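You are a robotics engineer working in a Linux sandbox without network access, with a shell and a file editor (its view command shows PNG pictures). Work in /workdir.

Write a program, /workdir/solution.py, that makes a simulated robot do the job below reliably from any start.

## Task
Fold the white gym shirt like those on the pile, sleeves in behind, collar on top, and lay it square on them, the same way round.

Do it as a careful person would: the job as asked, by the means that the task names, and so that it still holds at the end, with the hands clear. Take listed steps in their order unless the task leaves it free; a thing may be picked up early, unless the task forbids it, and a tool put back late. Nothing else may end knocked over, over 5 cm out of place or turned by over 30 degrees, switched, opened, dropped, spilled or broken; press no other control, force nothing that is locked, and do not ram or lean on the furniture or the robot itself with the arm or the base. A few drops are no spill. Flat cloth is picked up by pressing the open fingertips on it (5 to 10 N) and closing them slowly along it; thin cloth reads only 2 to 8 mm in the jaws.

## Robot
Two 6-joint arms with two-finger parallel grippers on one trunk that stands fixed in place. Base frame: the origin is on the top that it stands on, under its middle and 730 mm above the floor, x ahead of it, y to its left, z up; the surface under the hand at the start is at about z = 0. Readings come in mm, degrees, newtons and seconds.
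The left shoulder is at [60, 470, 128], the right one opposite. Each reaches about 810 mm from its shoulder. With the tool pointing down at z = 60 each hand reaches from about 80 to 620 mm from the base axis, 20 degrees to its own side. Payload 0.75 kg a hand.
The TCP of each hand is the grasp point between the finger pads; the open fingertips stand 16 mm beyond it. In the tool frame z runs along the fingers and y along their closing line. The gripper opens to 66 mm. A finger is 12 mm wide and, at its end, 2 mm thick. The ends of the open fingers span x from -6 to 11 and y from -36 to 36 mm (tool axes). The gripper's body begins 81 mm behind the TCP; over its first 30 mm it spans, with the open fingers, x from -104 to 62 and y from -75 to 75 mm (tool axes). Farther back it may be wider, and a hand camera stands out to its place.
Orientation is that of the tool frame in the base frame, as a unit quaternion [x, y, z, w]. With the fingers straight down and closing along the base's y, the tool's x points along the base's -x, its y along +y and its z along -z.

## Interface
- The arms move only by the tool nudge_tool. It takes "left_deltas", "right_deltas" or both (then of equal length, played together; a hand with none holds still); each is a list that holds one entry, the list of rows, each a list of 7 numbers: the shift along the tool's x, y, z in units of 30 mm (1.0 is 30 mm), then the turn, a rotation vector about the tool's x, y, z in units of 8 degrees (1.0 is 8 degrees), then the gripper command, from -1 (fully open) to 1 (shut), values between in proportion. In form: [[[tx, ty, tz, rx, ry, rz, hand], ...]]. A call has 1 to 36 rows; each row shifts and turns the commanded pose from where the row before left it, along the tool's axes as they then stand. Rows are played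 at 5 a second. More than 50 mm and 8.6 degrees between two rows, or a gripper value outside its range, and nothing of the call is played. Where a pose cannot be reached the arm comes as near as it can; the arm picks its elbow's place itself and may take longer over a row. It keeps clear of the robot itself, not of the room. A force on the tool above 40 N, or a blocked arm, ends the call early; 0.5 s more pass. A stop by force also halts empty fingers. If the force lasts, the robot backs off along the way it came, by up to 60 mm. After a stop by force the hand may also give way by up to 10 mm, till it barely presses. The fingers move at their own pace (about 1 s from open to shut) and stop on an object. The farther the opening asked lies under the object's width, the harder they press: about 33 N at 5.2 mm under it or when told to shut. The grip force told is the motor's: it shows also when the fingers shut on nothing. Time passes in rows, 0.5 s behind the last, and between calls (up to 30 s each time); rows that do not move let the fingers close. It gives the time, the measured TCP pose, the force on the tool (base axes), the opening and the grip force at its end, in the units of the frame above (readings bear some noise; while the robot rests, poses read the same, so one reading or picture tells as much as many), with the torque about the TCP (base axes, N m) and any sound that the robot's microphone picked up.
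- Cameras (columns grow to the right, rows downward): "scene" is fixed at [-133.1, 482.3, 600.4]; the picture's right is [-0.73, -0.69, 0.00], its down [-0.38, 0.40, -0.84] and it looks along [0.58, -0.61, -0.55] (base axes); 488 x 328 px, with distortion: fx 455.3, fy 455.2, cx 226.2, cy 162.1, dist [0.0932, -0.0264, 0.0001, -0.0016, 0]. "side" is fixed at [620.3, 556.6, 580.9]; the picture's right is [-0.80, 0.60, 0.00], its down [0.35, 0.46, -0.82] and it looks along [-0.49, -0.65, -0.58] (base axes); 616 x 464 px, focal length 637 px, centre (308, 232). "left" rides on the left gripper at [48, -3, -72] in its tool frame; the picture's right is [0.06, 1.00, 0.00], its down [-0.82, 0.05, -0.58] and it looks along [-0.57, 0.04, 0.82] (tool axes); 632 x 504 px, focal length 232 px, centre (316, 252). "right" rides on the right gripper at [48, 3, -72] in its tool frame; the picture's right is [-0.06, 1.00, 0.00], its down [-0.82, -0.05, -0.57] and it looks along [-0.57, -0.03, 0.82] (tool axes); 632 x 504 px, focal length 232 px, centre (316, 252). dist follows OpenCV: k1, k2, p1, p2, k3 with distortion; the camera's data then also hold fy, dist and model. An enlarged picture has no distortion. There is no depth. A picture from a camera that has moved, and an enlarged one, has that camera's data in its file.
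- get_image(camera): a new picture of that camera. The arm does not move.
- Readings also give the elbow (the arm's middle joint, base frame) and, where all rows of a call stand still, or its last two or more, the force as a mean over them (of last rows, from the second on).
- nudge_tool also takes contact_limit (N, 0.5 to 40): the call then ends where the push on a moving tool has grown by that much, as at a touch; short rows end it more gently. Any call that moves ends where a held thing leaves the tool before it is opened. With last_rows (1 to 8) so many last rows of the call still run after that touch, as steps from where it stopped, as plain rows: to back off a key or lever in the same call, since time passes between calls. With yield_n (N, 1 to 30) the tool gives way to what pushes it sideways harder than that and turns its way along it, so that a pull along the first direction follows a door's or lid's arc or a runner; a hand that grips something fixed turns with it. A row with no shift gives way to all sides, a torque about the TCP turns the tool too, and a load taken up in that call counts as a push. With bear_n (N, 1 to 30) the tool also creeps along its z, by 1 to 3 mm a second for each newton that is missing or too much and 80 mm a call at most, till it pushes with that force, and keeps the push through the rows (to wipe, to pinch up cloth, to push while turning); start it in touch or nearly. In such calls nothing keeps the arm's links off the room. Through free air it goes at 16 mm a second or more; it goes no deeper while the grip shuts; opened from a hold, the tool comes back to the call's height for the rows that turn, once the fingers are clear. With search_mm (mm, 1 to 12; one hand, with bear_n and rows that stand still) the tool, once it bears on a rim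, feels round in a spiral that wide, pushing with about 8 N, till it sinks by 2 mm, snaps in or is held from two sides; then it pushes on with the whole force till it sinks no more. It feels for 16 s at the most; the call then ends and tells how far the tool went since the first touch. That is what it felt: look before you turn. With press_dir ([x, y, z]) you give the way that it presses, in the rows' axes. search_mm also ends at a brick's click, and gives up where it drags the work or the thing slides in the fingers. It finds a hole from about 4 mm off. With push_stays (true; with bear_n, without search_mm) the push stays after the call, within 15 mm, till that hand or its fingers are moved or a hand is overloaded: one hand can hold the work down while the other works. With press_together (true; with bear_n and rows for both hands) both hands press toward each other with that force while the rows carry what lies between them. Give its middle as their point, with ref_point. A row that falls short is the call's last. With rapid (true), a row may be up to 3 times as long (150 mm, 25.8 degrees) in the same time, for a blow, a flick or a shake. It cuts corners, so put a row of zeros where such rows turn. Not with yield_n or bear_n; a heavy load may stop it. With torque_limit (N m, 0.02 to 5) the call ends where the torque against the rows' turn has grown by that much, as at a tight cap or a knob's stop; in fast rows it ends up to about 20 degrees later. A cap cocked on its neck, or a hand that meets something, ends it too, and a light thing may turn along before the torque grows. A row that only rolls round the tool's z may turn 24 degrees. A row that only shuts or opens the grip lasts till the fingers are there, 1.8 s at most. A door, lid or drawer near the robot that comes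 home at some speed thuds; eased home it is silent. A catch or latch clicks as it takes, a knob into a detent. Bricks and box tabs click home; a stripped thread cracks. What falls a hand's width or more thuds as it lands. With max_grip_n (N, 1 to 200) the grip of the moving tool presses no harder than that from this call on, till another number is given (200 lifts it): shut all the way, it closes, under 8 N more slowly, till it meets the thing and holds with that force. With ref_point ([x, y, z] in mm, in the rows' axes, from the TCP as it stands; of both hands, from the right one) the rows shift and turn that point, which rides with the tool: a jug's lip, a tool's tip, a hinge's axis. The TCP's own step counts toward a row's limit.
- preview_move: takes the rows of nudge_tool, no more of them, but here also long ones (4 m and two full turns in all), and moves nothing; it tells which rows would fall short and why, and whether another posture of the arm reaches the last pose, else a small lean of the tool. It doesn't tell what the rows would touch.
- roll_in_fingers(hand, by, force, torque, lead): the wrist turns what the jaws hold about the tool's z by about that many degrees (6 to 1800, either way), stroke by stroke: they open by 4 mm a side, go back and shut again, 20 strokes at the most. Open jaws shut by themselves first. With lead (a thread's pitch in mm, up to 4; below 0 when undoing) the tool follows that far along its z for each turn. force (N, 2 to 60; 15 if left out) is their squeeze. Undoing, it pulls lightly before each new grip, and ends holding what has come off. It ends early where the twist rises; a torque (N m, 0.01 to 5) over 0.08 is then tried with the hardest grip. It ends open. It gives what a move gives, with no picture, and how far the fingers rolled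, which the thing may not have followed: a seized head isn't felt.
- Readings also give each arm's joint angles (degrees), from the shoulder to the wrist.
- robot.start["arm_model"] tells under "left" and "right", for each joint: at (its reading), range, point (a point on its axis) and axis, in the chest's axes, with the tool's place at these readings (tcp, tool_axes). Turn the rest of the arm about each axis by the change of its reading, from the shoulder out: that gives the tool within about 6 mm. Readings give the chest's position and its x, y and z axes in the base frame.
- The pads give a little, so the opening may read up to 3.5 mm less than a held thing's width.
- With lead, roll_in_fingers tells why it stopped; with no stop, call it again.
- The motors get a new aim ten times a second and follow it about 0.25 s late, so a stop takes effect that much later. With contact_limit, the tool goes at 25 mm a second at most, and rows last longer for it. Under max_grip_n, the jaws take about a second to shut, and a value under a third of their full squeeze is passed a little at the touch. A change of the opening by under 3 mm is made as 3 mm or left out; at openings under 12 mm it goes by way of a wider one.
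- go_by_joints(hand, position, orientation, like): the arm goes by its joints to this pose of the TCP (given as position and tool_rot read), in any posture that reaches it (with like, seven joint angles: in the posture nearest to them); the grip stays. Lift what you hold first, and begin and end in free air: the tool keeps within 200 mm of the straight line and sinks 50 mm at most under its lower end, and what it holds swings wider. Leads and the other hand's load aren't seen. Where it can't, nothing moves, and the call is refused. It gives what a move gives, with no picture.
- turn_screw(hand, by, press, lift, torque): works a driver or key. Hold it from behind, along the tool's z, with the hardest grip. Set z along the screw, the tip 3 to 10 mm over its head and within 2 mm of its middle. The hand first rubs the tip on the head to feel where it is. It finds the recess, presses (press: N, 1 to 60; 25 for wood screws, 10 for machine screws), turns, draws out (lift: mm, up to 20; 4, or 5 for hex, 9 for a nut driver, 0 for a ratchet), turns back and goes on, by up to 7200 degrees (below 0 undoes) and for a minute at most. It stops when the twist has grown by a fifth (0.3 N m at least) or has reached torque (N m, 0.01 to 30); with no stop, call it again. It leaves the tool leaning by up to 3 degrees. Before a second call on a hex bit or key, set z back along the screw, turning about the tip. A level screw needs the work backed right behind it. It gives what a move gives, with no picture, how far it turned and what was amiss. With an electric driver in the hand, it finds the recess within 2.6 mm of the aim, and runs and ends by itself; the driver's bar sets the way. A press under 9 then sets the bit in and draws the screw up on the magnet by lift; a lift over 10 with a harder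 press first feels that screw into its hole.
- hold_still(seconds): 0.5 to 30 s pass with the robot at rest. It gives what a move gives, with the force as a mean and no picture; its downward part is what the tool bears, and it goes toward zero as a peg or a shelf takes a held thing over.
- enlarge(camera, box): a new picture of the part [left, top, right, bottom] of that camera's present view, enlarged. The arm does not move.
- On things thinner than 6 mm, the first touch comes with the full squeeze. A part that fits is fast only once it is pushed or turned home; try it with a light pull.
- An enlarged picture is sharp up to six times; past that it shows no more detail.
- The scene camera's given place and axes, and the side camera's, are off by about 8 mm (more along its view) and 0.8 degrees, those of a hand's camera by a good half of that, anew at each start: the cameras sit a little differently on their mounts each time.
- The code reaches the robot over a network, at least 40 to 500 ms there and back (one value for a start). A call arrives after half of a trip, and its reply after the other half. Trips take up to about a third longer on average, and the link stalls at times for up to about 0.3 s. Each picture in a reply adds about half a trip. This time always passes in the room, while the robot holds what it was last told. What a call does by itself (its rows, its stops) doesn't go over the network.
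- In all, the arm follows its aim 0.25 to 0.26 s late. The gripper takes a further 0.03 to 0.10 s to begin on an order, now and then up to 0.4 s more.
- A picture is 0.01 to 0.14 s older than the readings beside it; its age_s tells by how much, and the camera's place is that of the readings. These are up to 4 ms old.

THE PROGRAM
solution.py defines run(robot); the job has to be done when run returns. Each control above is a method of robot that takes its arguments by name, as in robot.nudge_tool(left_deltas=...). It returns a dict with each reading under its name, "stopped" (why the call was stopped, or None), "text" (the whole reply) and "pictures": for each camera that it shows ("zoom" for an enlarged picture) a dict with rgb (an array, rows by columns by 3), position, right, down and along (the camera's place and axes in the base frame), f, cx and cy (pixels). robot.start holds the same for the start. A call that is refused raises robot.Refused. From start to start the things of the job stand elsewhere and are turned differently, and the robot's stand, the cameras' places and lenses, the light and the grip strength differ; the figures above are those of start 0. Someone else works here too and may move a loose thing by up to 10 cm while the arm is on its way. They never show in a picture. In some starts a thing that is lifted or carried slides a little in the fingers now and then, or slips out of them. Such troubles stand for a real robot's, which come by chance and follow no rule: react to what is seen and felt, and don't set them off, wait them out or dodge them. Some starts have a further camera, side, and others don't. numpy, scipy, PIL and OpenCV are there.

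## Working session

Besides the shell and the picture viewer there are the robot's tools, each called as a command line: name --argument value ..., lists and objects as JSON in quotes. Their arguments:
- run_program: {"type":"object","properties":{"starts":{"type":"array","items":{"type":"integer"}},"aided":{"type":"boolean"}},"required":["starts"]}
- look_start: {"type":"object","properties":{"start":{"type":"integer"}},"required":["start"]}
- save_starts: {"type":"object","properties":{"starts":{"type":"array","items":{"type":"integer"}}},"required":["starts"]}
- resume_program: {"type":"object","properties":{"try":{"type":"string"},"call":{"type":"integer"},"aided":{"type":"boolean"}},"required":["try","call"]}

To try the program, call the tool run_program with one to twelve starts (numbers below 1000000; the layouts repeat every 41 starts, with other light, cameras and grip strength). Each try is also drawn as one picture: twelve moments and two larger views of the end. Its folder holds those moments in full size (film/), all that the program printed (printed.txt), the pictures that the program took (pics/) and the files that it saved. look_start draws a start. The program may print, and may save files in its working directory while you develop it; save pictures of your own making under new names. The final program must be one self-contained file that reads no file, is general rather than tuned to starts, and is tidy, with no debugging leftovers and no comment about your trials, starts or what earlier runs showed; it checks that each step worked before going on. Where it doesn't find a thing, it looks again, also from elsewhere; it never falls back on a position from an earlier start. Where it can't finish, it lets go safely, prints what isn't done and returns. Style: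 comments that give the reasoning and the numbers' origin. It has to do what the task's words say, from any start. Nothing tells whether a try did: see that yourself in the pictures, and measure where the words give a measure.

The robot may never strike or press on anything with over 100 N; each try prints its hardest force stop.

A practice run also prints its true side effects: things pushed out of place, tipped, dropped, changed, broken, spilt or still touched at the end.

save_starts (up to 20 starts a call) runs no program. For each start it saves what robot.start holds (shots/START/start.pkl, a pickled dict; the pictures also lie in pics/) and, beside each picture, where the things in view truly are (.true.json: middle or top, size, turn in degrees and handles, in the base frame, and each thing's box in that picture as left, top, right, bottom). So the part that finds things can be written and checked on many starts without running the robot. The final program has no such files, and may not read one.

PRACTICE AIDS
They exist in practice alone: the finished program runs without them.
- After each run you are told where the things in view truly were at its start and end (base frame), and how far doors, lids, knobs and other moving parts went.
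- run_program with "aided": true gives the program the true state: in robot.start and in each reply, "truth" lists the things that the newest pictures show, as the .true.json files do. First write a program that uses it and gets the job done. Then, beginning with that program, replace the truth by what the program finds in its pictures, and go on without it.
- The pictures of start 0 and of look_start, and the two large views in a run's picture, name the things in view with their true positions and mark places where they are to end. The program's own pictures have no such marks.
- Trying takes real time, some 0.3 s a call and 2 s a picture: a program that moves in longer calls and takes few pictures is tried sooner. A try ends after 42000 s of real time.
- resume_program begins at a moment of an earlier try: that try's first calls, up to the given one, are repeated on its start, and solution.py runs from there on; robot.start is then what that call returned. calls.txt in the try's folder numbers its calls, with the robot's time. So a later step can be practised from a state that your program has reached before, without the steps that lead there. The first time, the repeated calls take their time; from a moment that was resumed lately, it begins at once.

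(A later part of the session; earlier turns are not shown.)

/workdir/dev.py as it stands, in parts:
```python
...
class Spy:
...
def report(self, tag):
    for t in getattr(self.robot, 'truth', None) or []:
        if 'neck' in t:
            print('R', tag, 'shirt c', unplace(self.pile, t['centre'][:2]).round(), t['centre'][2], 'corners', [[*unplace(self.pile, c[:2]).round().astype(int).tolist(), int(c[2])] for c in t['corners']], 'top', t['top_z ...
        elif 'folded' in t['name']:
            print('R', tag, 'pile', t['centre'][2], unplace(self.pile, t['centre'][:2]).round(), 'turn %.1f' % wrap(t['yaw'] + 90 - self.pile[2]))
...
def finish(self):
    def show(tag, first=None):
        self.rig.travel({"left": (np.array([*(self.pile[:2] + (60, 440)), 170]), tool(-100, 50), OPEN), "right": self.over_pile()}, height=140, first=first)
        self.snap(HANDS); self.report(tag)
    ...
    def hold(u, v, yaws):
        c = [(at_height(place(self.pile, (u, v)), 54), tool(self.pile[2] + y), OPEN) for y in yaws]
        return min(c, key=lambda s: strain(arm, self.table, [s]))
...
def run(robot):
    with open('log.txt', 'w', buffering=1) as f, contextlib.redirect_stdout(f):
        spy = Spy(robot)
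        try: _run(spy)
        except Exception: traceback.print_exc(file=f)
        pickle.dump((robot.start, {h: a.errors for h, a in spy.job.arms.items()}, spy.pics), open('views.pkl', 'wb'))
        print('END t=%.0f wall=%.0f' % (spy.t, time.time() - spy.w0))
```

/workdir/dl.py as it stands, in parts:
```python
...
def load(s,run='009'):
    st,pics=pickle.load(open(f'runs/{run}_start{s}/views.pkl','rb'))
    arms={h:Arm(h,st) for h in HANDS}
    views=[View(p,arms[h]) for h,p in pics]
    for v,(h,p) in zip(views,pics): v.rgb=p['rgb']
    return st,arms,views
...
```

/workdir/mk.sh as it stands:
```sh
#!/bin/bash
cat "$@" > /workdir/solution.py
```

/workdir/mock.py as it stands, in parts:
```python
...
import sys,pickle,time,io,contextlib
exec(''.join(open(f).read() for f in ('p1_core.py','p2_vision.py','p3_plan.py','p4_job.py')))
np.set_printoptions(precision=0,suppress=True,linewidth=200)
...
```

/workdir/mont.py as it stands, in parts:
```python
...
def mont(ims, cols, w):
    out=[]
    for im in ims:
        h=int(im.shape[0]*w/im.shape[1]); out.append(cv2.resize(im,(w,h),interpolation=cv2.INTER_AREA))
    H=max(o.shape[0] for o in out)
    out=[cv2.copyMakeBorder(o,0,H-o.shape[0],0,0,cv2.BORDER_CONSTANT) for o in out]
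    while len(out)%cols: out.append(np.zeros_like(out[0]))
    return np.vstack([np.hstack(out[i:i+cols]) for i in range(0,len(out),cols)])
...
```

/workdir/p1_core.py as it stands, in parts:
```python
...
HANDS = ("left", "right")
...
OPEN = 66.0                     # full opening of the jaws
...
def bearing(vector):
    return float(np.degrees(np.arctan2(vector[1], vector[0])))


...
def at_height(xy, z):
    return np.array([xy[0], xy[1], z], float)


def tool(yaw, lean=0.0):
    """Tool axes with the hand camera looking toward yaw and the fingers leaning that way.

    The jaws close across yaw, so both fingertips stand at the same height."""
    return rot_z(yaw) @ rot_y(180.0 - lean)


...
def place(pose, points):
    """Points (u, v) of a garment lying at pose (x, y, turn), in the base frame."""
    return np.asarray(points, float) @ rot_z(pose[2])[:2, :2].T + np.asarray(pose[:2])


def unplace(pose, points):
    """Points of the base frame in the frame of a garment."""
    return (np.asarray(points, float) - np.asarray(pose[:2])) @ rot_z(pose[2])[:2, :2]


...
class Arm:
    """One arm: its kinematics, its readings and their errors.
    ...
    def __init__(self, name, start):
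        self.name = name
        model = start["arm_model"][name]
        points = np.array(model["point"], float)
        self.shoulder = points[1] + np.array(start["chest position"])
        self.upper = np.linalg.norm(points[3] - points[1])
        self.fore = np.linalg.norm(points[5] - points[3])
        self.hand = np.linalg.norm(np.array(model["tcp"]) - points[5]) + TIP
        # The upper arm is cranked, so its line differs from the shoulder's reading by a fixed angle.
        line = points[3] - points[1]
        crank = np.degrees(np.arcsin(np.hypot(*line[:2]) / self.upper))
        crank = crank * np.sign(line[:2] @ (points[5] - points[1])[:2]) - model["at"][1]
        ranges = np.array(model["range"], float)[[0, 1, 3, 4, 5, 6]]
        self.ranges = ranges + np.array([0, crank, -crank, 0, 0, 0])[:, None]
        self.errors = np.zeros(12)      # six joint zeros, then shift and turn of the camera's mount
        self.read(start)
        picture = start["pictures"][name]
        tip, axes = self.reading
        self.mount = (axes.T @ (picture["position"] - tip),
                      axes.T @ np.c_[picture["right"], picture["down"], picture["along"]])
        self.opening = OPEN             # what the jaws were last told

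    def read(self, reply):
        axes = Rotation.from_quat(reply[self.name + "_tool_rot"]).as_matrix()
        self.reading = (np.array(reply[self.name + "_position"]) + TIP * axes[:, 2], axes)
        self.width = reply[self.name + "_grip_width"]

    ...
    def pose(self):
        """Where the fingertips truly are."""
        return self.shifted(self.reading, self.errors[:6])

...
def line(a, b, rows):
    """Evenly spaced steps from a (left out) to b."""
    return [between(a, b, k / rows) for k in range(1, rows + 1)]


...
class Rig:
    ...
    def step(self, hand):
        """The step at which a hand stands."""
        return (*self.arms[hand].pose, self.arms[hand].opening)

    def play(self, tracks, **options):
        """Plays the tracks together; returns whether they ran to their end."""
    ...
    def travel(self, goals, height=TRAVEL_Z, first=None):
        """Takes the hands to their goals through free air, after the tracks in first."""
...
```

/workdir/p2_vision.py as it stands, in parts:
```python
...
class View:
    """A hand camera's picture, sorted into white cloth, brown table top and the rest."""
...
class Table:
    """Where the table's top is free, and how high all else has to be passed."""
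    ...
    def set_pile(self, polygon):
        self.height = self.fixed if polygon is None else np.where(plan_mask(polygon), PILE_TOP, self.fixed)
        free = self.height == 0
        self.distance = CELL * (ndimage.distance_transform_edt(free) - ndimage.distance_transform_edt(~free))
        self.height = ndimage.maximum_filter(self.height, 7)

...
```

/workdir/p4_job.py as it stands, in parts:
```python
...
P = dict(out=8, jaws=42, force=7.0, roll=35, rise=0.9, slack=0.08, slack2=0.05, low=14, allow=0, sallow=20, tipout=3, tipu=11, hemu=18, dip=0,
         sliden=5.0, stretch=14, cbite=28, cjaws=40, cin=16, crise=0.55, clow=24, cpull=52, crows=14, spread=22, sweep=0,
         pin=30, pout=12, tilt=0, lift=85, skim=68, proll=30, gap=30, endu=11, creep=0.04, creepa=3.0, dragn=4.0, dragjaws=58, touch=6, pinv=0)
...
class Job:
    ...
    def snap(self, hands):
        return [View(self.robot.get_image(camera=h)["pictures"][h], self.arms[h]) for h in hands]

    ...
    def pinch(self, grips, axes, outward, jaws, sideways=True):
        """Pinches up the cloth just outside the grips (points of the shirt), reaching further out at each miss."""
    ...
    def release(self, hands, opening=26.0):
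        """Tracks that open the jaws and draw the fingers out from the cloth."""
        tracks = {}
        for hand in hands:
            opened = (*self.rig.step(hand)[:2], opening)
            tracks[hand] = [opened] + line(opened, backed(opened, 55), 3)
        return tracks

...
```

View /workdir/v/a.png

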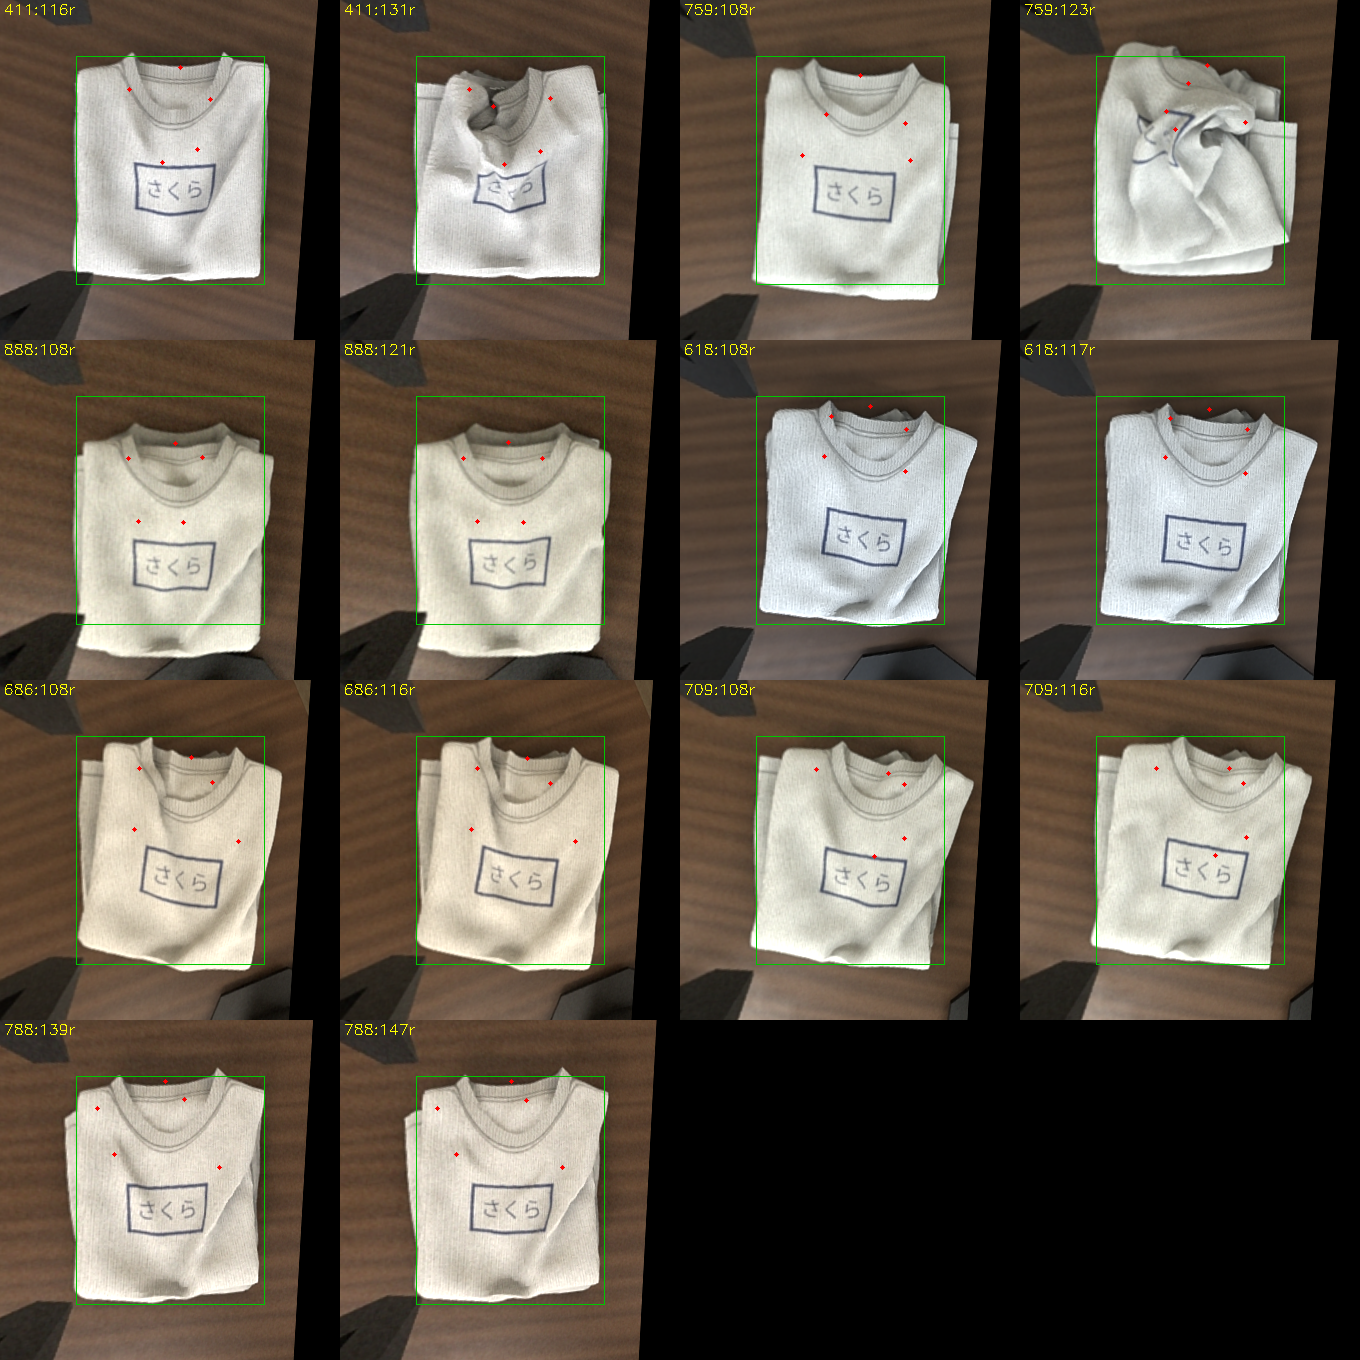

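```bash
cd /workdir && cat t7.py; python3 t7.py 024; cat sv.py; cat mont.py
```

```text
import sys,pickle,re,glob
exec(''.join(open(f).read() for f in ('p1_core.py','p2_vision.py')))
np.set_printoptions(precision=0,suppress=True,linewidth=200)
for d in sorted(glob.glob(f'runs/{sys.argv[1]}_start*')):
    st,err,pics=pickle.load(open(f'{d}/views.pkl','rb'))
    L=open(f'{d}/log.txt').read().split('\n')
    k=[i for i,l in enumerate(L) if l.startswith('R beside shirt')]
    if not k: continue
    k=k[0]
    n=[int(re.match(r'\s+#(\d+)',l)[1]) for l in L[k:] if 'pic right' in l][0]
    _,_,p,J,T=[q for q in pics if q[0]==n][0]
    c=unplace(J['pose'],np.array(T[0]['corners'])[:,:2]); c=c[np.lexsort((c[:,1]>0,c[:,0]>0))]
    hv=np.array(re.search(r'\[(.*)\]',[l for l in L[k:] if 'hover' in l][0])[1].split(),float)
    j=[i for i,l in enumerate(L) if l.startswith('PINCH') and i>k][-1]
    tip=np.array(re.search(r'tip \[([^\]]*)\]',L[j-1])[1].split(),float)
    e=[l for l in L if l.startswith('R end shirt')][0]; ec=np.array(eval(re.search(r'corners (\[\[.*\]\])',e)[1])); ec=ec[np.lexsort((ec[:,1]>0,ec[:,0]>0))]
    print(d[-7:],'pk',J['package'],'corners',c.ravel(),'mid',c[:2,1].mean().round(),c[2:,1].mean().round(),'centre',unplace(J['pose'],T[0]['centre'][:2]),'hover',unplace((0,0,J['pose'][2]),hv),'tip',unplace(J['pose'],tip[:2]),'end v',ec[:2,1].mean(),ec[2:,1].mean())
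tart411 pk [216. 195.] corners [-111.  -93. -112.   89.  104.  -92.   93.   93.] mid -2.0 0.0 centre [-13.  -2.] hover [ 1. -2.] tip [-75.  -3.] end v 4.0 -1.5
tart457 pk [218. 197.] corners [-112.  -92. -109.   95.   92.  -89.   85.  100.] mid 1.0 5.0 centre [-16.  -2.] hover [ -0. -10.] tip [-73.  -1.] end v 7.5 -11.5
tart516 pk [213. 197.] corners [-102.  -79. -104.  104.  103.  -77.   84.  121.] mid 12.0 22.0 centre [-4. 18.] hover [ 2. -0.] tip [-74.   4.] end v 8.0 5.0
tart553 pk [218. 197.] corners [-109.  -90. -106.  103.  105.  -84.   94.   97.] mid 6.0 7.0 centre [-11.   3.] hover [-0. -2.] tip [-82.   1.] end v 7.5 0.0
tart608 pk [211. 185.] corners [-100.  -79. -101.   89.  104.  -86.   91.  104.] mid 5.0 9.0 centre [-4.  5.] hover [-1. -8.] tip [-76.  -3.] end v 8.0 -14.5
tart618 pk [219. 198.] corners [ -98.  -85. -101.   98.  111.  -90.   96.  114.] mid 7.0 12.0 centre [-0.  5.] hover [-3. -1.] tip [-82.   2.] end v 3.5 -21.5
tart686 pk [220. 193.] corners [-114.  -94. -111.   90.   88.  -98.   99.   82.] mid -2.0 -8.0 centre [-16.  -6.] hover [-2. -6.] tip [-84.   2.] end v 4.0 -14.0
tart709 pk [213. 196.] corners [-108.  -88. -110.   95.   92. -106.   93.   80.] mid 3.0 -13.0 centre [-14.  -2.] hover [ 1. -7.] tip [-77.   0.] end v 9.0 -17.5
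tart759 pk [228. 199.] corners [-115.  -93. -113.   95.  111.  -70.   98.  104.] mid 1.0 17.0 centre [-13.   4.] hover [0. 0.] tip [-83.  -2.] end v 5.0 -14.0
tart788 pk [217. 199.] corners [-104.  -88. -106.   98.   97. -103.   73.  118.] mid 5.0 7.0 centre [-9.  0.] hover [-0. -1.] tip [-82.   2.] end v 4.0 15.0
tart837 pk [221. 249.] corners [-105. -118. -111.  128.  105. -117.   10.  208.] mid 5.0 46.0 centre [-8. -1.] hover [ 0. -0.] tip [-84.  -6.] end v 11.5 41.0
tart888 pk [214. 194.] corners [-104.  -85.  -99.   97.  110.  -88.  103.   95.] mid 6.0 4.0 centre [-2.  4.] hover [ 3. -3.] tip [-73.  -1.] end v 4.5 0.0
# sv.py run start 'n1,n2,..' cols width [crop]   -> v/show.png by call number; start may be a list a+b
import sys,pickle,cv2,numpy as np
from mont import mont
run=sys.argv[1]; ims=[]
for s in sys.argv[2].split('+'):
    st,err,pics=pickle.load(open(f'runs/{run}_start{s}/views.pkl','rb'))
    sel=sys.argv[3].split(',')
    for q in sel:
        if q[0] in 'lrsc' and not q[0].isdigit():
            cam={'l':'left','r':'right','s':'side','c':'scene'}[q[0]]; L=[p for p in pics if p[1]==cam]
            got=eval('L[%s]'%q[1:]) if ':' in q else [L[int(q[1:])]] if -len(L)<=int(q[1:])<len(L) else []
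        else: got=[p for p in pics if p[0]==int(q)]
        for n,cam,p,_,_ in got:
            im=cv2.imdecode(p['rgb'],1)[...,::-1].copy()
            if len(sys.argv)>6 and cam in('left','right'): x0,y0,x1,y1=map(int,sys.argv[6].split(',')); im=im[y0:y1,x0:x1].copy()
            cv2.putText(im,f'{s}:{n}{cam[0]}',(3,18),0,0.6,(0,0,255),2); ims.append(im)
cv2.imwrite('v/show.png',mont(ims,int(sys.argv[4]),int(sys.argv[5])))
import sys, pickle, numpy as np, cv2
def mont(ims, cols, w):
    out=[]
    for im in ims:
        h=int(im.shape[0]*w/im.shape[1]); out.append(cv2.resize(im,(w,h),interpolation=cv2.INTER_AREA))
    H=max(o.shape[0] for o in out)
    out=[cv2.copyMakeBorder(o,0,H-o.shape[0],0,0,cv2.BORDER_CONSTANT) for o in out]
    while len(out)%cols: out.append(np.zeros_like(out[0]))
    return np.vstack([np.hstack(out[i:i+cols]) for i in range(0,len(out),cols)])
if __name__=='__main__':
    for cam in ['scene','side','right','left']:
        for b in range(2):
            ims=[]
            for s in range(20*b,20*b+20):
                d=pickle.load(open(f'shots/{s}/start.pkl','rb'))
                im=d['pictures'][cam]['rgb'][:,:,::-1].copy()
                cv2.putText(im,str(s),(5,30),0,1,(0,0,255),2)
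                ims.append(im)
            cv2.imwrite(f'v/m_{cam}{b}.png',mont(ims,5,380))
```

View /workdir/runs/024_start709/film.png

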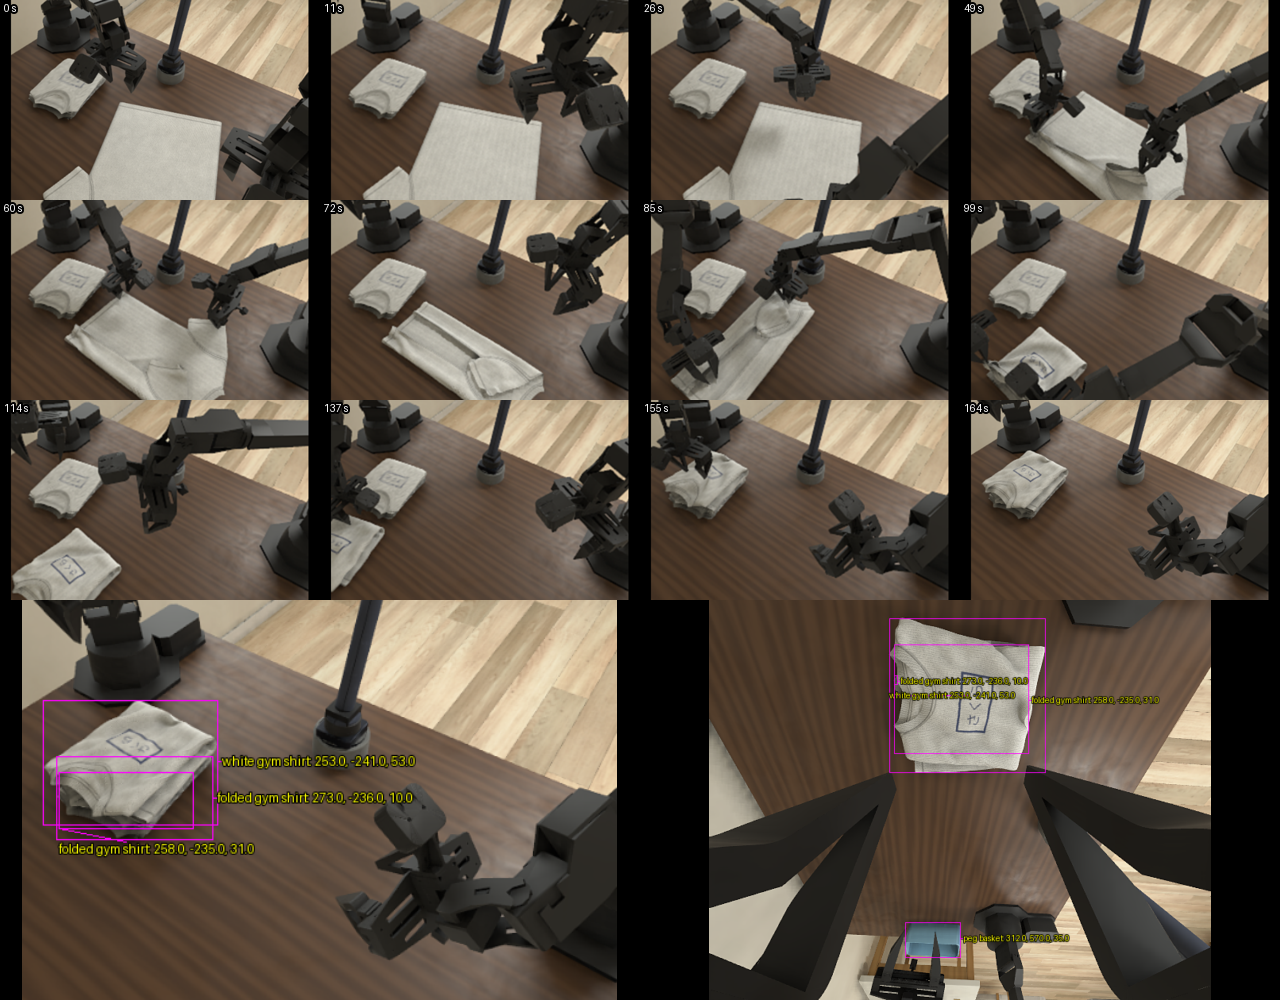

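```bash
cd /workdir && python3 sv.py 024 553+457+709+608 'r-4,r-3,r-2' 3 480 && cp v/show.png v/a.png && python3 sv.py 024 618+686+759+411 'r-5,r-4,r-3' 3 480; sed -n '/R beside shirt/,$p' runs/024_start709/log.txt | cut -c1-200 | head -60
```

```text
R beside shirt c [237.  -2.] 12.0 corners [[338, 87, 8], [134, 88, 19], [149, -94, 32], [350, -99, 4]] top 37.0 neck [349.  -9.] 2.0
R beside pile 31.0 [-11.  -0.] turn 0.2
R beside pile 10.0 [ 3. -3.] turn -1.8
  #91 nudge_tool rows=8 {} t=135.4 (+2.5) wall=2433
      r tip [ 419.7 -212.2   81.5] err [-2.7  5.8  4.5] rot [ 0.1 -0.1  0.7] F [0.  1.7 2.1] w 42.1
  #92 pic right [[576, -141, 10], [590, -227, 10], [517, -223, 5], [549, -242, 15]] [617.0, -195.0, 2.0] 37.0
   hover right [ 2.4 -7. ] 0.74
  #93 nudge_tool rows=3 {} t=136.8 (+1.4) wall=2437
      r tip [ 424.4 -216.9   22.2] err [1.  1.  0.1] rot [ 0.3  0.2 -0.2] F [0.4 1.  2.4] w 42.1
  #94 nudge_tool rows=5 {'bear_n': 7.0} t=138.4 (+1.6) wall=2474
      r tip [ 424.5 -218.2    5.7] err [  0.1  -1.1 -16.5] rot [-0.   0.2 -0. ] F [1.  1.1 3.5] w 42.1
   outer finger higher by 0.2
  #95 nudge_tool rows=6 {'bear_n': 7.0} t=140.1 (+1.7) wall=2560
      r tip [ 442.6 -213.5    1. ] err [-2.5  0.6 -4.8] rot [ 0.1 -0.2  0.3] F [-9.  -4.2 11. ] w 3.5
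PINCH {'right': 3.5}
  #96 preview_move rows=2 {} t=0.0 (+-140.1) wall=2564
nearest -103.69693443724564 30 0
  #97 nudge_tool rows=3 {} t=141.4 (+1.3) wall=2639
      r tip [ 431.8 -214.2   42.9] err [ -1.9  -6.4 -26.6] rot [-1.8  2.4  0. ] F [ 0.6 -0.5 -3.7] w 3.5
  #98 nudge_tool rows=12 {} t=144.4 (+3.0) wall=2813
      r tip [ 213.9 -232.7   75. ] err [4.7 6.  7.4] rot [ 0.7 -1.7 -0.6] F [ 1.8  6.1 -1.1] w 3.5
  #99 pic right [[387, -184, 41], [384, -274, 51], [309, -251, 47], [330, -280, 60]] [393.0, -255.0, 44.0] 94.0
given 92 [3.6 4.6 5.4]
R pull shirt c [24. -3.] 57.0 corners [[126, 88, 31], [-57, 98, 65], [-81, -76, 74], [99, -124, 44]] top 94.0 neck [119. -38.] 44.0
R pull pile 31.0 [-12.  -0.] turn 0.2
R pull pile 10.0 [ 3. -3.] turn -1.8
  #100 preview_move rows=2 {} t=0.0 (+-144.4) wall=2833
nearest -100.33699110740947 30 0
  #101 nudge_tool rows=2 {} t=145.6 (+1.2) wall=2892
      r tip [ 182.  -242.9   68.7] err [ 0.2 -0.5  0.8] rot [ 0.1 -0.7  0.2] F [ 1.2  6.  -1.1] w 3.5
  #102 pic right [[355, -187, 51], [353, -276, 54], [279, -257, 47], [300, -285, 59]] [363.0, -258.0, 46.0] 89.0
given 82 [3.9 5.2 6.1]
R pull shirt c [-8. -6.] 56.0 corners [[95, 91, 41], [-93, 93, 53], [-110, -82, 70], [73, -125, 52]] top 89.0 neck [ 89. -37.] 46.0
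R pull pile 31.0 [-12.  -0.] turn 0.2
R pull pile 10.0 [ 3. -3.] turn -1.8
  #103 preview_move rows=2 {} t=0.0 (+-145.6) wall=2910
nearest -100.90679833145694 30 0
  #104 nudge_tool rows=1 {} t=146.7 (+1.1) wall=2960
      r tip [ 169.8 -242.2   65.2] err [0.4 1.6 5.2] rot [ 1. -0.  0.] F [0.3 1.  1.9] w 3.5
R down shirt c [-19.  -5.] 55.0 corners [[86, 90, 43], [-103, 95, 51], [-123, -80, 68], [60, -125, 53]] top 86.0 neck [ 78. -39.] 46.0
R down pile 31.0 [-12.  -0.] turn 0.2
R down pile 10.0 [ 3. -3.] turn -1.8
  #105 nudge_tool rows=4 {} t=148.4 (+1.7) wall=3033
      r tip [ 142.2 -252.2  103.1] err [-0.3 -5.1 -9.5] rot [-1.6 -0.3  0.3] F [ 0.8  0.6 -3.4] w 30.4
  #106 nudge_tool rows=12 {} t=151.5 (+3.1) wall=3046
      l tip [328.6 208.1 175.5] err [-1.   1.5  5.3] rot [ 0.1 -0.7 -0.2] F [0.2 0.5 1.9] w 65.9
      r tip [ 267.4 -225.8  294.6] err [-1.1 -2.5  4.3] rot [ 1.2  0.3 -0.2] F [-3.9 -4.2 -4.6] w 65.9
  #107 pic left
  #108 pic right [[345, -189, 51], [342, -278, 54], [267, -258, 47], [289, -286, 59]] [351.0, -261.0, 46.0] 82.0
R end shirt c [-20.  -5.] 54.0 corners [[86, 90, 43], [-104, 95, 51], [-125, -77, 62], [60, -125, 51]] top 82.0 neck [ 77. -39.] 46.0
R end pile 31.0 [-12.  -0.] turn 0.2
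R end pile 10.0 [ 3. -3.] turn -1.8
  #109 nudge_tool rows=13 {} t=155.2 (+3.7) wall=3063
      r tip [ 309.7 -225.3  109.9] err [0.3 2.4 5.8] rot [0.5 0.  0.5] F [0.8 0.5 3.9] w 65.9
  #110 nudge_tool rows=3 {} t=156.4 (+1.2) wall=3086
      r tip [ 309.9 -228.1   63.7] err [ 0.5 -0.4 -0.3] rot [-0.3  0.1 -0.5] F [1.8 0.9 3. ] w 65.9
  #111 nudge_tool rows=5 {'bear_n': 4} t=157.9 (+1.5) wall=3187
      r tip [ 310.3 -228.1   55.3] err [ 0.3  0.1 -8.4] rot [0. 0. 0.] F [0.  0.7 2.4] w 65.9
  #112 nudge_tool rows=4 {'bear_n': 4} t=159.3 (+1.4) wall=3307
      r tip [ 318.2 -227.7   47.2] err [-6.  -2.  -8.1] rot [-0.2  0.3 -0.3] F [-8.1 -4.8  6.6] w 65.9
```

View /workdir/v/a.png

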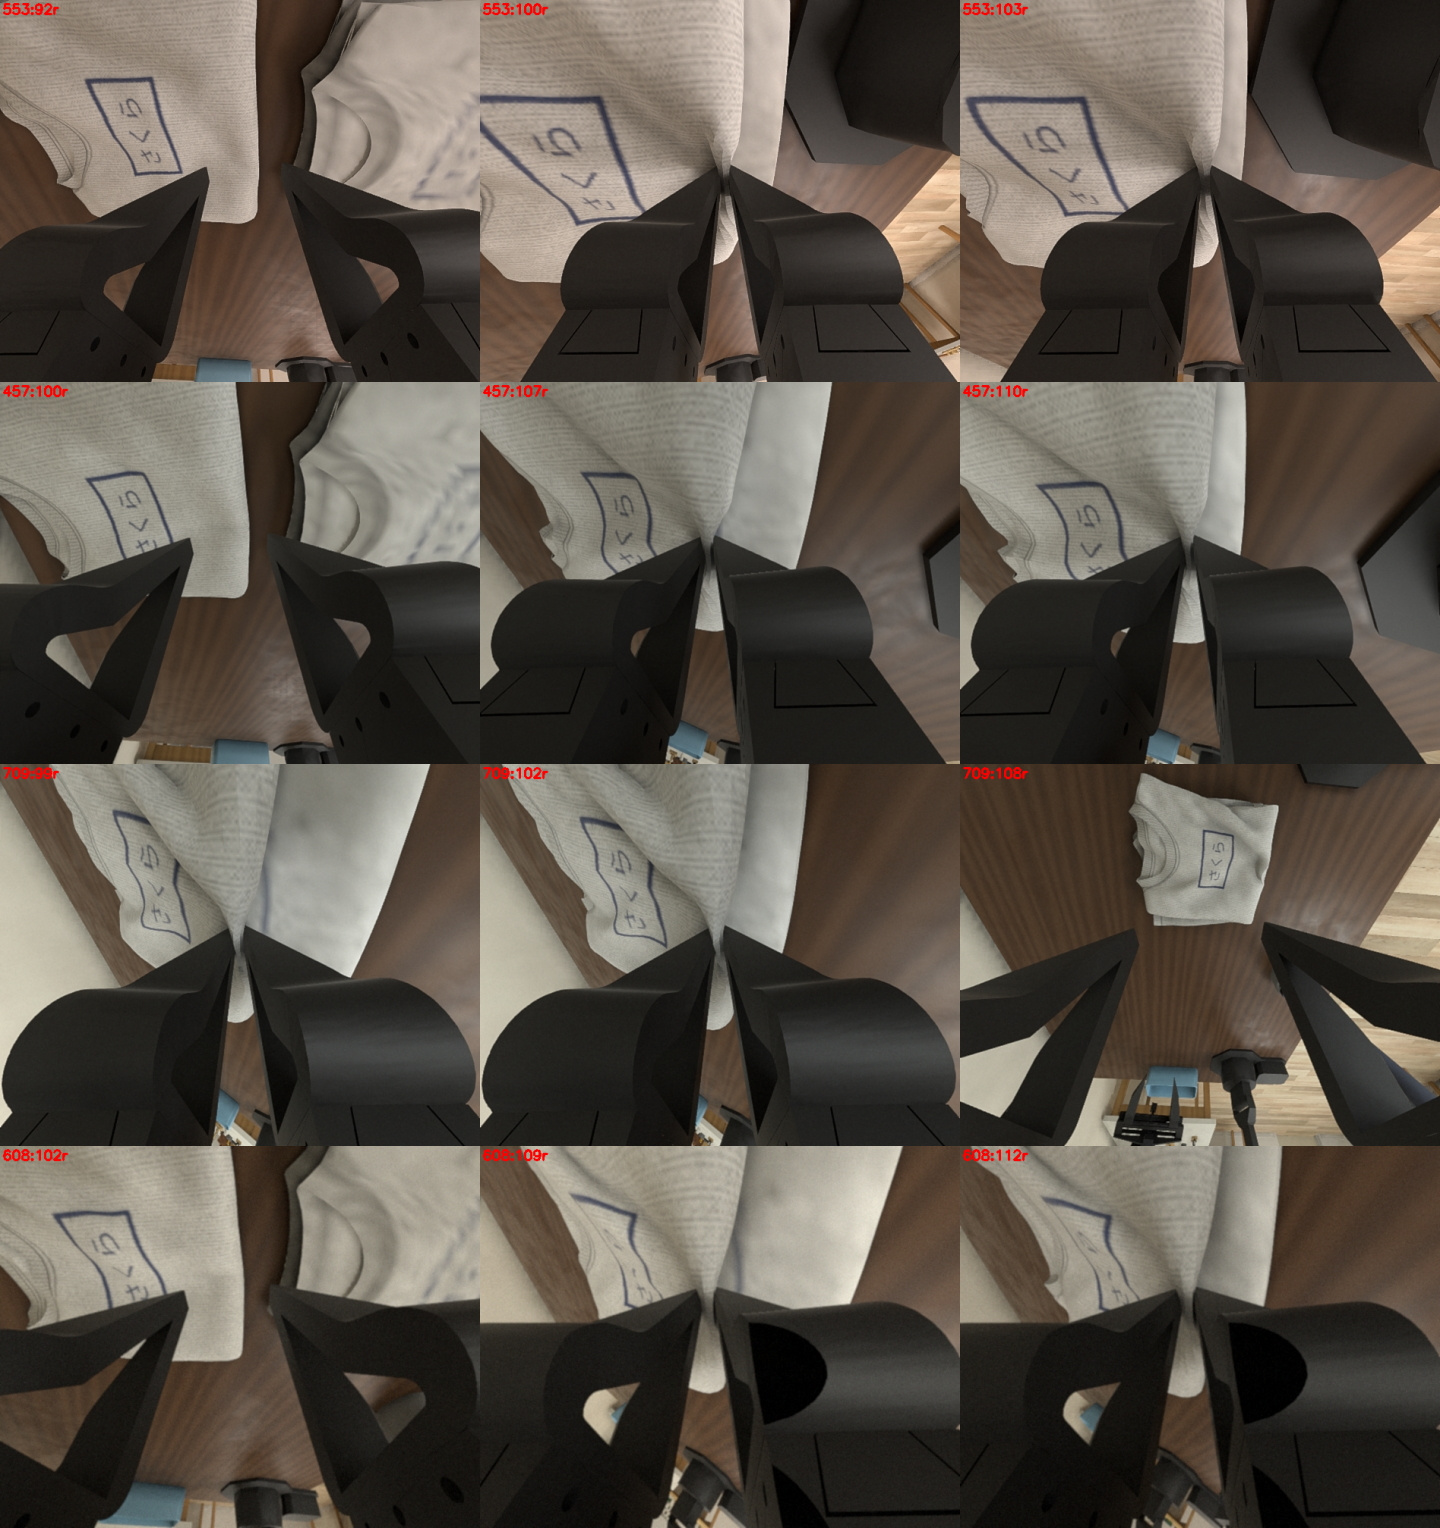

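```bash
cd /workdir && for s in 411 457 516 553 608 618 686 709 759 788 888; do echo $s $(grep -B9 "R beside shirt" runs/024_start$s/log.txt | grep "pic right" | tail -1 | cut -c1-8) $(grep nearest runs/024_start$s/log.txt | cut -d' ' -f3,4 | tr '\n' '|'); done; tail -45 runs/024_start709/calls.txt | head -22
cat > rb.py <<'E'
# rb.py script.py RUN:START:CALL ...  -> solution.py that resumes with the job's state (that of the next picture) and runs test(job, start)
import sys,pickle,zlib,base64,os
parts=('p1_core.py','p2_vision.py','p3_plan.py','p4_job.py')
src=''.join(open(f).read() for f in parts); exec(src)
states={}
for a in sys.argv[2:]:
    run,s,n=a.split(':'); cache=f'v/st_{run}_{s}_{n}.pkl'
    if not os.path.exists(cache):
        st,err,pics=pickle.load(open(f'runs/{run}_start{s}/views.pkl','rb'))
        arms={h:Arm(h,st) for h in HANDS}
        for h in HANDS: arms[h].errors=err[h]
        views=[View(dict(p[2],rgb=cv2.imdecode(p[2]['rgb'],1)),arms[p[1]]) for p in pics[:12]]
        table=Table(views,[a.shoulder for a in arms.values()])
        J=[p for p in pics if p[0]>int(n)][0][3]; key=[p for p in pics if p[0]==int(n)][0][2]['position']
        st={k:v for k,v in st.items() if k not in('truth','text')}; st['pictures']={k:{a:(b.tolist() if hasattr(b,'tolist') else b) for a,b in p.items() if a!='rgb'} for k,p in st['pictures'].items()}
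        pickle.dump((key,st,err,J,table.fixed,table.top,table.far),open(cache,'wb'))
    states[int(s)]=pickle.load(open(cache,'rb'))
blob=base64.b64encode(zlib.compress(pickle.dumps(states))).decode()
src+=f'''
import pickle,zlib,base64
STATE=pickle.loads(zlib.decompress(base64.b64decode({blob!r})))
{open(sys.argv[1]).read()}
def run(robot):
    here=next(iter(robot.start['pictures'].values()))['position']
    s=min(STATE,key=lambda k:np.linalg.norm(STATE[k][0]-here)); _,st,err,J,fixed,top,far=STATE[s]; print('state',s)
    for p in st['pictures'].values():
        for k in ('position','right','down','along'): p[k]=np.array(p[k])
    robot.start=st; job=Job(robot); robot.job=job
    r=robot.hold_still(seconds=0.5)
    for h,a in job.arms.items(): a.errors=err[h]; a.read(r); a.opening=0.0 if a.width<12 else min(round(a.width),OPEN)
    for k,v in J.items(): setattr(job,k,v)
    job.radius=12.0 if job.package is not None else 2+2.5*sum(q is not None for q in job.sides); job.table=Table.__new__(Table); job.table.fixed=fixed; job.table.top=top; job.table.far=far
    job.set_pile(job.pile)
    try: test(job,s)
    except Trouble as t: print('Not done:',t)
'''+open('dev.py').read().replace("pickle.dump((robot.start,","pickle.dump((spy.start,")
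open('solution.py','w').write(src)
E
cat > t_.py <<'E'
def test(job, s):
    self = job; arm = self.arms['right']
    eye = place(self.pile, (130, 0))
    watch = np.array([min(eye[0] + 30, 440), max(eye[1] + 330, 20), 130.])
    self.rig.travel({'left': (watch, tool(bearing(eye - watch[:2]), 55), OPEN)})
    grip = np.array([P['pin'] - self.package[0] / 2, P['pinv']])
    self.pinch({"right": grip}, {"right": self.hold(self.pose[2], P['tilt'])}, self.pose[2] + 180, P['pin'] + P['pout'], False)
    def over(u, z, tilt): return at_height(place(self.pile, (u, P['pinv'] + 3)), z), self.hold(self.pile[2], tilt), 0.0
    def pull(*corners):
        track = [self.rig.step("right")]
        for corner in corners: track += line(track[-1], corner, int(np.linalg.norm(corner[0] - track[-1][0]) / 28) + 1)
        self.rig.play({"right": track[1:]})
    def see(tag):
        self.snap(HANDS); print('TIP', unplace(self.pile, arm.pose[0][:2]), arm.pose[0][2]); self.report(tag)
    rim, end = self.size[0] / 2, P['endu'] - self.package[0] / 2
    start = unplace(self.pile, arm.pose[0][:2])[0]
    see('pinched')
    pull(over(start - 8, 70, 0)); pull(over(start - 25, 85, 15)); see('lifted')
    pull(over(rim - 5, 85, 20)); see('rim')
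    pull(over(rim - 45, 85, 25)); see('rim-45')
    pull(over(rim - 95, 72, 25)); see('rim-95')
    pull(over(rim - 135, 70, 25)); see('rim-135')
    pull(over(end + 35, 68, 25)); see('end+35')
    pull(over(end, 60, 25)); see('end')
    self.rig.play(self.release(["right"], 30.0))
    self.finish()
E
python3 rb.py t_.py 024:709:90 024:618:90
```

```text
411 #98 pi 15 0|15 0|15 0|
457 #98 pi 15 0|15 0|15 0|
516 #96 pi 30 0|30 0|30 0|
553 #90 pi -12 0|0 0|0 0|
608 #100 p 30 0|30 0|30 0|
618 #90 pi 15 0|15 0|15 0|
686 #90 pi 30 0|30 0|30 0|
709 #90 pi 30 0|30 0|30 0|
759 #90 pi 30 0|30 0|30 0|
788 #121 p 30 0|30 0|30 0|
888 #90 pi 15 0|0 0|0 0|
72 106.7 s nudge_tool
73 107.9 s nudge_tool
74 109.5 s nudge_tool
75 110.8 s nudge_tool
76 113.9 s nudge_tool
77 114.0 s get_image
78 114.2 s get_image
79 116.8 s nudge_tool
80 117.8 s nudge_tool
81 117.8 s get_image
82 121.0 s nudge_tool
83 121.0 s get_image
84 122.3 s nudge_tool
85 123.9 s nudge_tool
86 126.7 s nudge_tool
87 129.5 s nudge_tool
88 129.6 s get_image
89 132.9 s nudge_tool
90 133.0 s get_image
91 135.4 s nudge_tool
92 135.4 s get_image
93 136.8 s nudge_tool
```

resume_program --try "024_start709" --call 90 --aided true

```text
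start 709: the program ran to its end; ended at 159 s after 35 calls; force stops 0; side effects: none; picture: runs/025_start709/film.png
truly, at the start (base frame, mm): white gym shirt middle [365.0, 170.0, 2.0], its own corners (two of the hem, then the upper outer ends) [[207.0, -67.0, 2.0], [89.0, 245.0, 2.0], [383.0, 447.0, 3.0], [561.0, -26.0, 3.0]], the middle of its top edge [555.0, 242.0, 2.0], 100% lying open; peg basket middle [312.0, 570.0, 35.0], turned -90.0 degrees; folded gym shirt middle [259.0, -235.0, 31.0], turned -82.0 degrees; folded gym shirt middle [273.0, -236.0, 10.0], turned -84.0 degrees
truly, at the end (base frame, mm): white gym shirt middle [256.0, -242.0, 54.0], its own corners (two of the hem, then the upper outer ends) [[350.0, -193.0, 51.0], [341.0, -287.0, 55.0], [271.0, -259.0, 47.0], [291.0, -289.0, 59.0]], the middle of its top edge [357.0, -263.0, 46.0], 27% lying open; folded gym shirt middle [259.0, -235.0, 31.0], turned -82.0 degrees; folded gym shirt middle [273.0, -236.0, 10.0], turned -84.0 degrees; peg basket middle [312.0, 570.0, 35.0], turned -90.0 degrees
```

resume_program --try "024_start618" --call 90 --aided true

```text
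start 618: the program ran to its end; ended at 166 s after 35 calls; force stops 0; side effects: none; picture: runs/026_start618/film.png
truly, at the start (base frame, mm): white gym shirt middle [386.0, 15.0, 2.0], its own corners (two of the hem, then the upper outer ends) [[177.0, -179.0, 2.0], [136.0, 151.0, 2.0], [469.0, 279.0, 3.0], [531.0, -221.0, 3.0]], the middle of its top edge [587.0, 40.0, 2.0], 100% lying open; folded gym shirt middle [328.0, -445.0, 31.0], turned -98.0 degrees; folded gym shirt middle [337.0, -460.0, 10.0], turned -100.0 degrees; peg basket middle [312.0, 470.0, 35.0], turned -90.0 degrees
truly, at the end (base frame, mm): white gym shirt middle [314.0, -447.0, 54.0], its own corners (two of the hem, then the upper outer ends) [[405.0, -432.0, 51.0], [388.0, -499.0, 49.0], [363.0, -420.0, 50.0], [339.0, -498.0, 56.0]], the middle of its top edge [422.0, -460.0, 45.0], 27% lying open; folded gym shirt middle [328.0, -445.0, 31.0], turned -98.0 degrees; folded gym shirt middle [337.0, -460.0, 10.0], turned -100.0 degrees
```

```bash
cd /workdir; ls -lt --time-style=full-iso runs | head -4; for d in $(ls -d runs/02[5-9]*); do echo $d; ls -l --time-style=full-iso $d | cut -c30-; grep -E "^TIP|^R .* shirt|PINCH|END|Trace|Error" $d/log.txt | cut -c1-180; done
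```

```text
total 532
drwxr-xr-x 4 agent agent 4096 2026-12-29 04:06:02.117986171 +0000 026_start618
drwxr-xr-x 4 agent agent 4096 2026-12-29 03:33:04.117891610 +0000 025_start709
drwxr-xr-x 2 agent agent 4096 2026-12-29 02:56:28.633786652 +0000 024_start788
runs/025_start709

636 1970-01-01 00:00:00.000000000 +0000 calls.txt
096 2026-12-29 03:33:04.105891610 +0000 film
179 1970-01-01 00:00:00.000000000 +0000 film.png
987 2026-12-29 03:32:41.389890524 +0000 log.txt
096 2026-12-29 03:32:41.333124480 +0000 pics
  0 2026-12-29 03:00:33.135283095 +0000 printed.txt
932 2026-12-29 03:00:32.618179395 +0000 solution.py
668 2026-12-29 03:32:41.389890524 +0000 views.pkl
PINCH {'right': 3.5}
TIP [173.5  -4.6] 0.9528789808880163
R pinched shirt c [236.  -3.] 12.0 corners [[336, 85, 12], [132, 75, 21], [145, -82, 25], [347, -100, 7]] top 38.0 neck [347. -11.] 2.0
TIP [150.3   5.1] 90.5106519619689
R lifted shirt c [199.  -2.] 34.0 corners [[306, 69, 7], [117, 89, 67], [111, -71, 84], [281, -117, 4]] top 114.0 neck [302. -29.] 2.0
TIP [107.9   3.1] 85.94546521345174
R rim shirt c [161.  -5.] 32.0 corners [[270, 66, 7], [78, 87, 60], [70, -73, 78], [244, -120, 5]] top 109.0 neck [265. -32.] 2.0
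TIP [64.8  3. ] 87.3823603544815
R rim-45 shirt c [126.  -7.] 37.0 corners [[240, 53, 12], [51, 93, 67], [34, -78, 88], [202, -126, 8]] top 109.0 neck [226. -41.] 2.0
TIP [15.4  2.6] 72.89530409086055
R rim-95 shirt c [89. -8.] 46.0 corners [[12, 93, 55], [-11, -80, 75], [154, -128, 9], [183, 82, 12]] top 94.0 neck [175. -46.] 2.0
TIP [-23.5   4.1] 70.78285517050804
R rim-135 shirt c [54. -6.] 52.0 corners [[150, 82, 12], [-26, 95, 54], [-48, -79, 74], [122, -125, 22]] top 93.0 neck [137. -43.] 19.0
TIP [-60.8   3.1] 68.12180054936258
R end+35 shirt c [19. -6.] 56.0 corners [[123, 84, 39], [-64, 94, 53], [-84, -80, 73], [95, -127, 42]] top 90.0 neck [115. -41.] 44.0
TIP [-95.8   2.3] 60.80360356904228
R end shirt c [-16.  -7.] 55.0 corners [[-98, 94, 52], [-119, -81, 68], [61, -128, 48], [90, 86, 54]] top 84.0 neck [ 82. -41.] 46.0
R end shirt c [-15.  -7.] 54.0 corners [[-98, 94, 52], [-122, -79, 63], [62, -128, 46], [90, 86, 54]] top 80.0 neck [ 82. -41.] 46.0
END t=158 wall=492
runs/026_start618

637 1970-01-01 00:00:00.000000000 +0000 calls.txt
096 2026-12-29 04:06:02.109986171 +0000 film
670 1970-01-01 00:00:00.000000000 +0000 film.png
983 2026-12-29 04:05:35.441984896 +0000 log.txt
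096 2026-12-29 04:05:35.393280934 +0000 pics
  0 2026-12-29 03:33:44.476173330 +0000 printed.txt
932 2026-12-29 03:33:43.978366888 +0000 solution.py
039 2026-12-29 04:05:35.441984896 +0000 views.pkl
PINCH {'right': 4.4}
TIP [181.6  -2.9] 4.5886584513224875
R pinched shirt c [261.   1.] 11.0 corners [[161, 85, 23], [160, -72, 14], [368, -99, 5], [360, 105, 9]] top 34.0 neck [374.  10.] 2.0
TIP [160.3   4.5] 90.51818825008269
R lifted shirt c [226.   5.] 34.0 corners [[131, 86, 65], [131, -60, 77], [319, -99, 6], [323, 107, 5]] top 109.0 neck [334.   9.] 2.0
TIP [108.1   2.9] 85.03339734901516
R rim shirt c [178.   3.] 33.0 corners [[85, 90, 64], [81, -64, 69], [273, -101, 6], [276, 103, 7]] top 103.0 neck [288.   7.] 2.0
TIP [63.4  3.2] 86.42700291412186
R rim-45 shirt c [141.   3.] 38.0 corners [[49, 91, 62], [46, -68, 66], [234, -100, 7], [239, 100, 10]] top 103.0 neck [248.   5.] 2.0
TIP [18.9  1.5] 72.89735494259736
R rim-95 shirt c [105.   1.] 45.0 corners [[12, 91, 54], [12, -76, 52], [198, -100, 13], [202, 99, 18]] top 90.0 neck [205.   5.] 2.0
TIP [-25.2   3.4] 71.06076544916709
R rim-135 shirt c [66.  2.] 53.0 corners [[-29, 92, 50], [-28, -77, 51], [160, -98, 31], [163, 96, 36]] top 87.0 neck [152.   7.] 10.0
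TIP [-63.6   3.5] 70.44598957378233
R end+35 shirt c [30.  1.] 56.0 corners [[-66, 92, 50], [-65, -77, 51], [128, -102, 59], [129, 98, 56]] top 87.0 neck [133.   3.] 35.0
TIP [-100.2    1. ] 61.71021863911753
R end shirt c [-5. -1.] 55.0 corners [[-101, 91, 48], [-98, -83, 50], [94, -102, 63], [93, 97, 60]] top 82.0 neck [104.   3.] 45.0
R end shirt c [-5. -1.] 54.0 corners [[-101, 91, 48], [-98, -83, 50], [95, -102, 62], [94, 98, 59]] top 80.0 neck [104.   3.] 45.0
END t=166 wall=525
```

```bash
cd /workdir && python3 - <<'E'
import pickle,cv2,numpy as np
from mont import mont
ims=[]
for d,box in (('025_start709',(150,40,480,260)),('026_start618',(190,60,440,227))):
    st,err,pics=pickle.load(open(f'runs/{d}/views.pkl','rb'))
    for n,cam,p,J,T in [q for q in pics if q[1]=='left'][:8]:
        im=cv2.imdecode(p['rgb'],1)[...,::-1][box[1]:box[3],box[0]:box[2]]; ims.append(cv2.resize(im,(400,267),interpolation=cv2.INTER_CUBIC))
cv2.imwrite('v/a.png',mont(ims,4,400))
ims=[]
for d in ('025_start709','026_start618'):
    st,err,pics=pickle.load(open(f'runs/{d}/views.pkl','rb'))
    R=[q for q in pics if q[1]=='right']
    for n,cam,p,J,T in [R[k] for k in (0,1,2,4,6,9)]:
        ims.append(cv2.imdecode(p['rgb'],1)[...,::-1][:340])
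cv2.imwrite('v/show.png',mont(ims,3,520))
E
```

```text
(no output)
```

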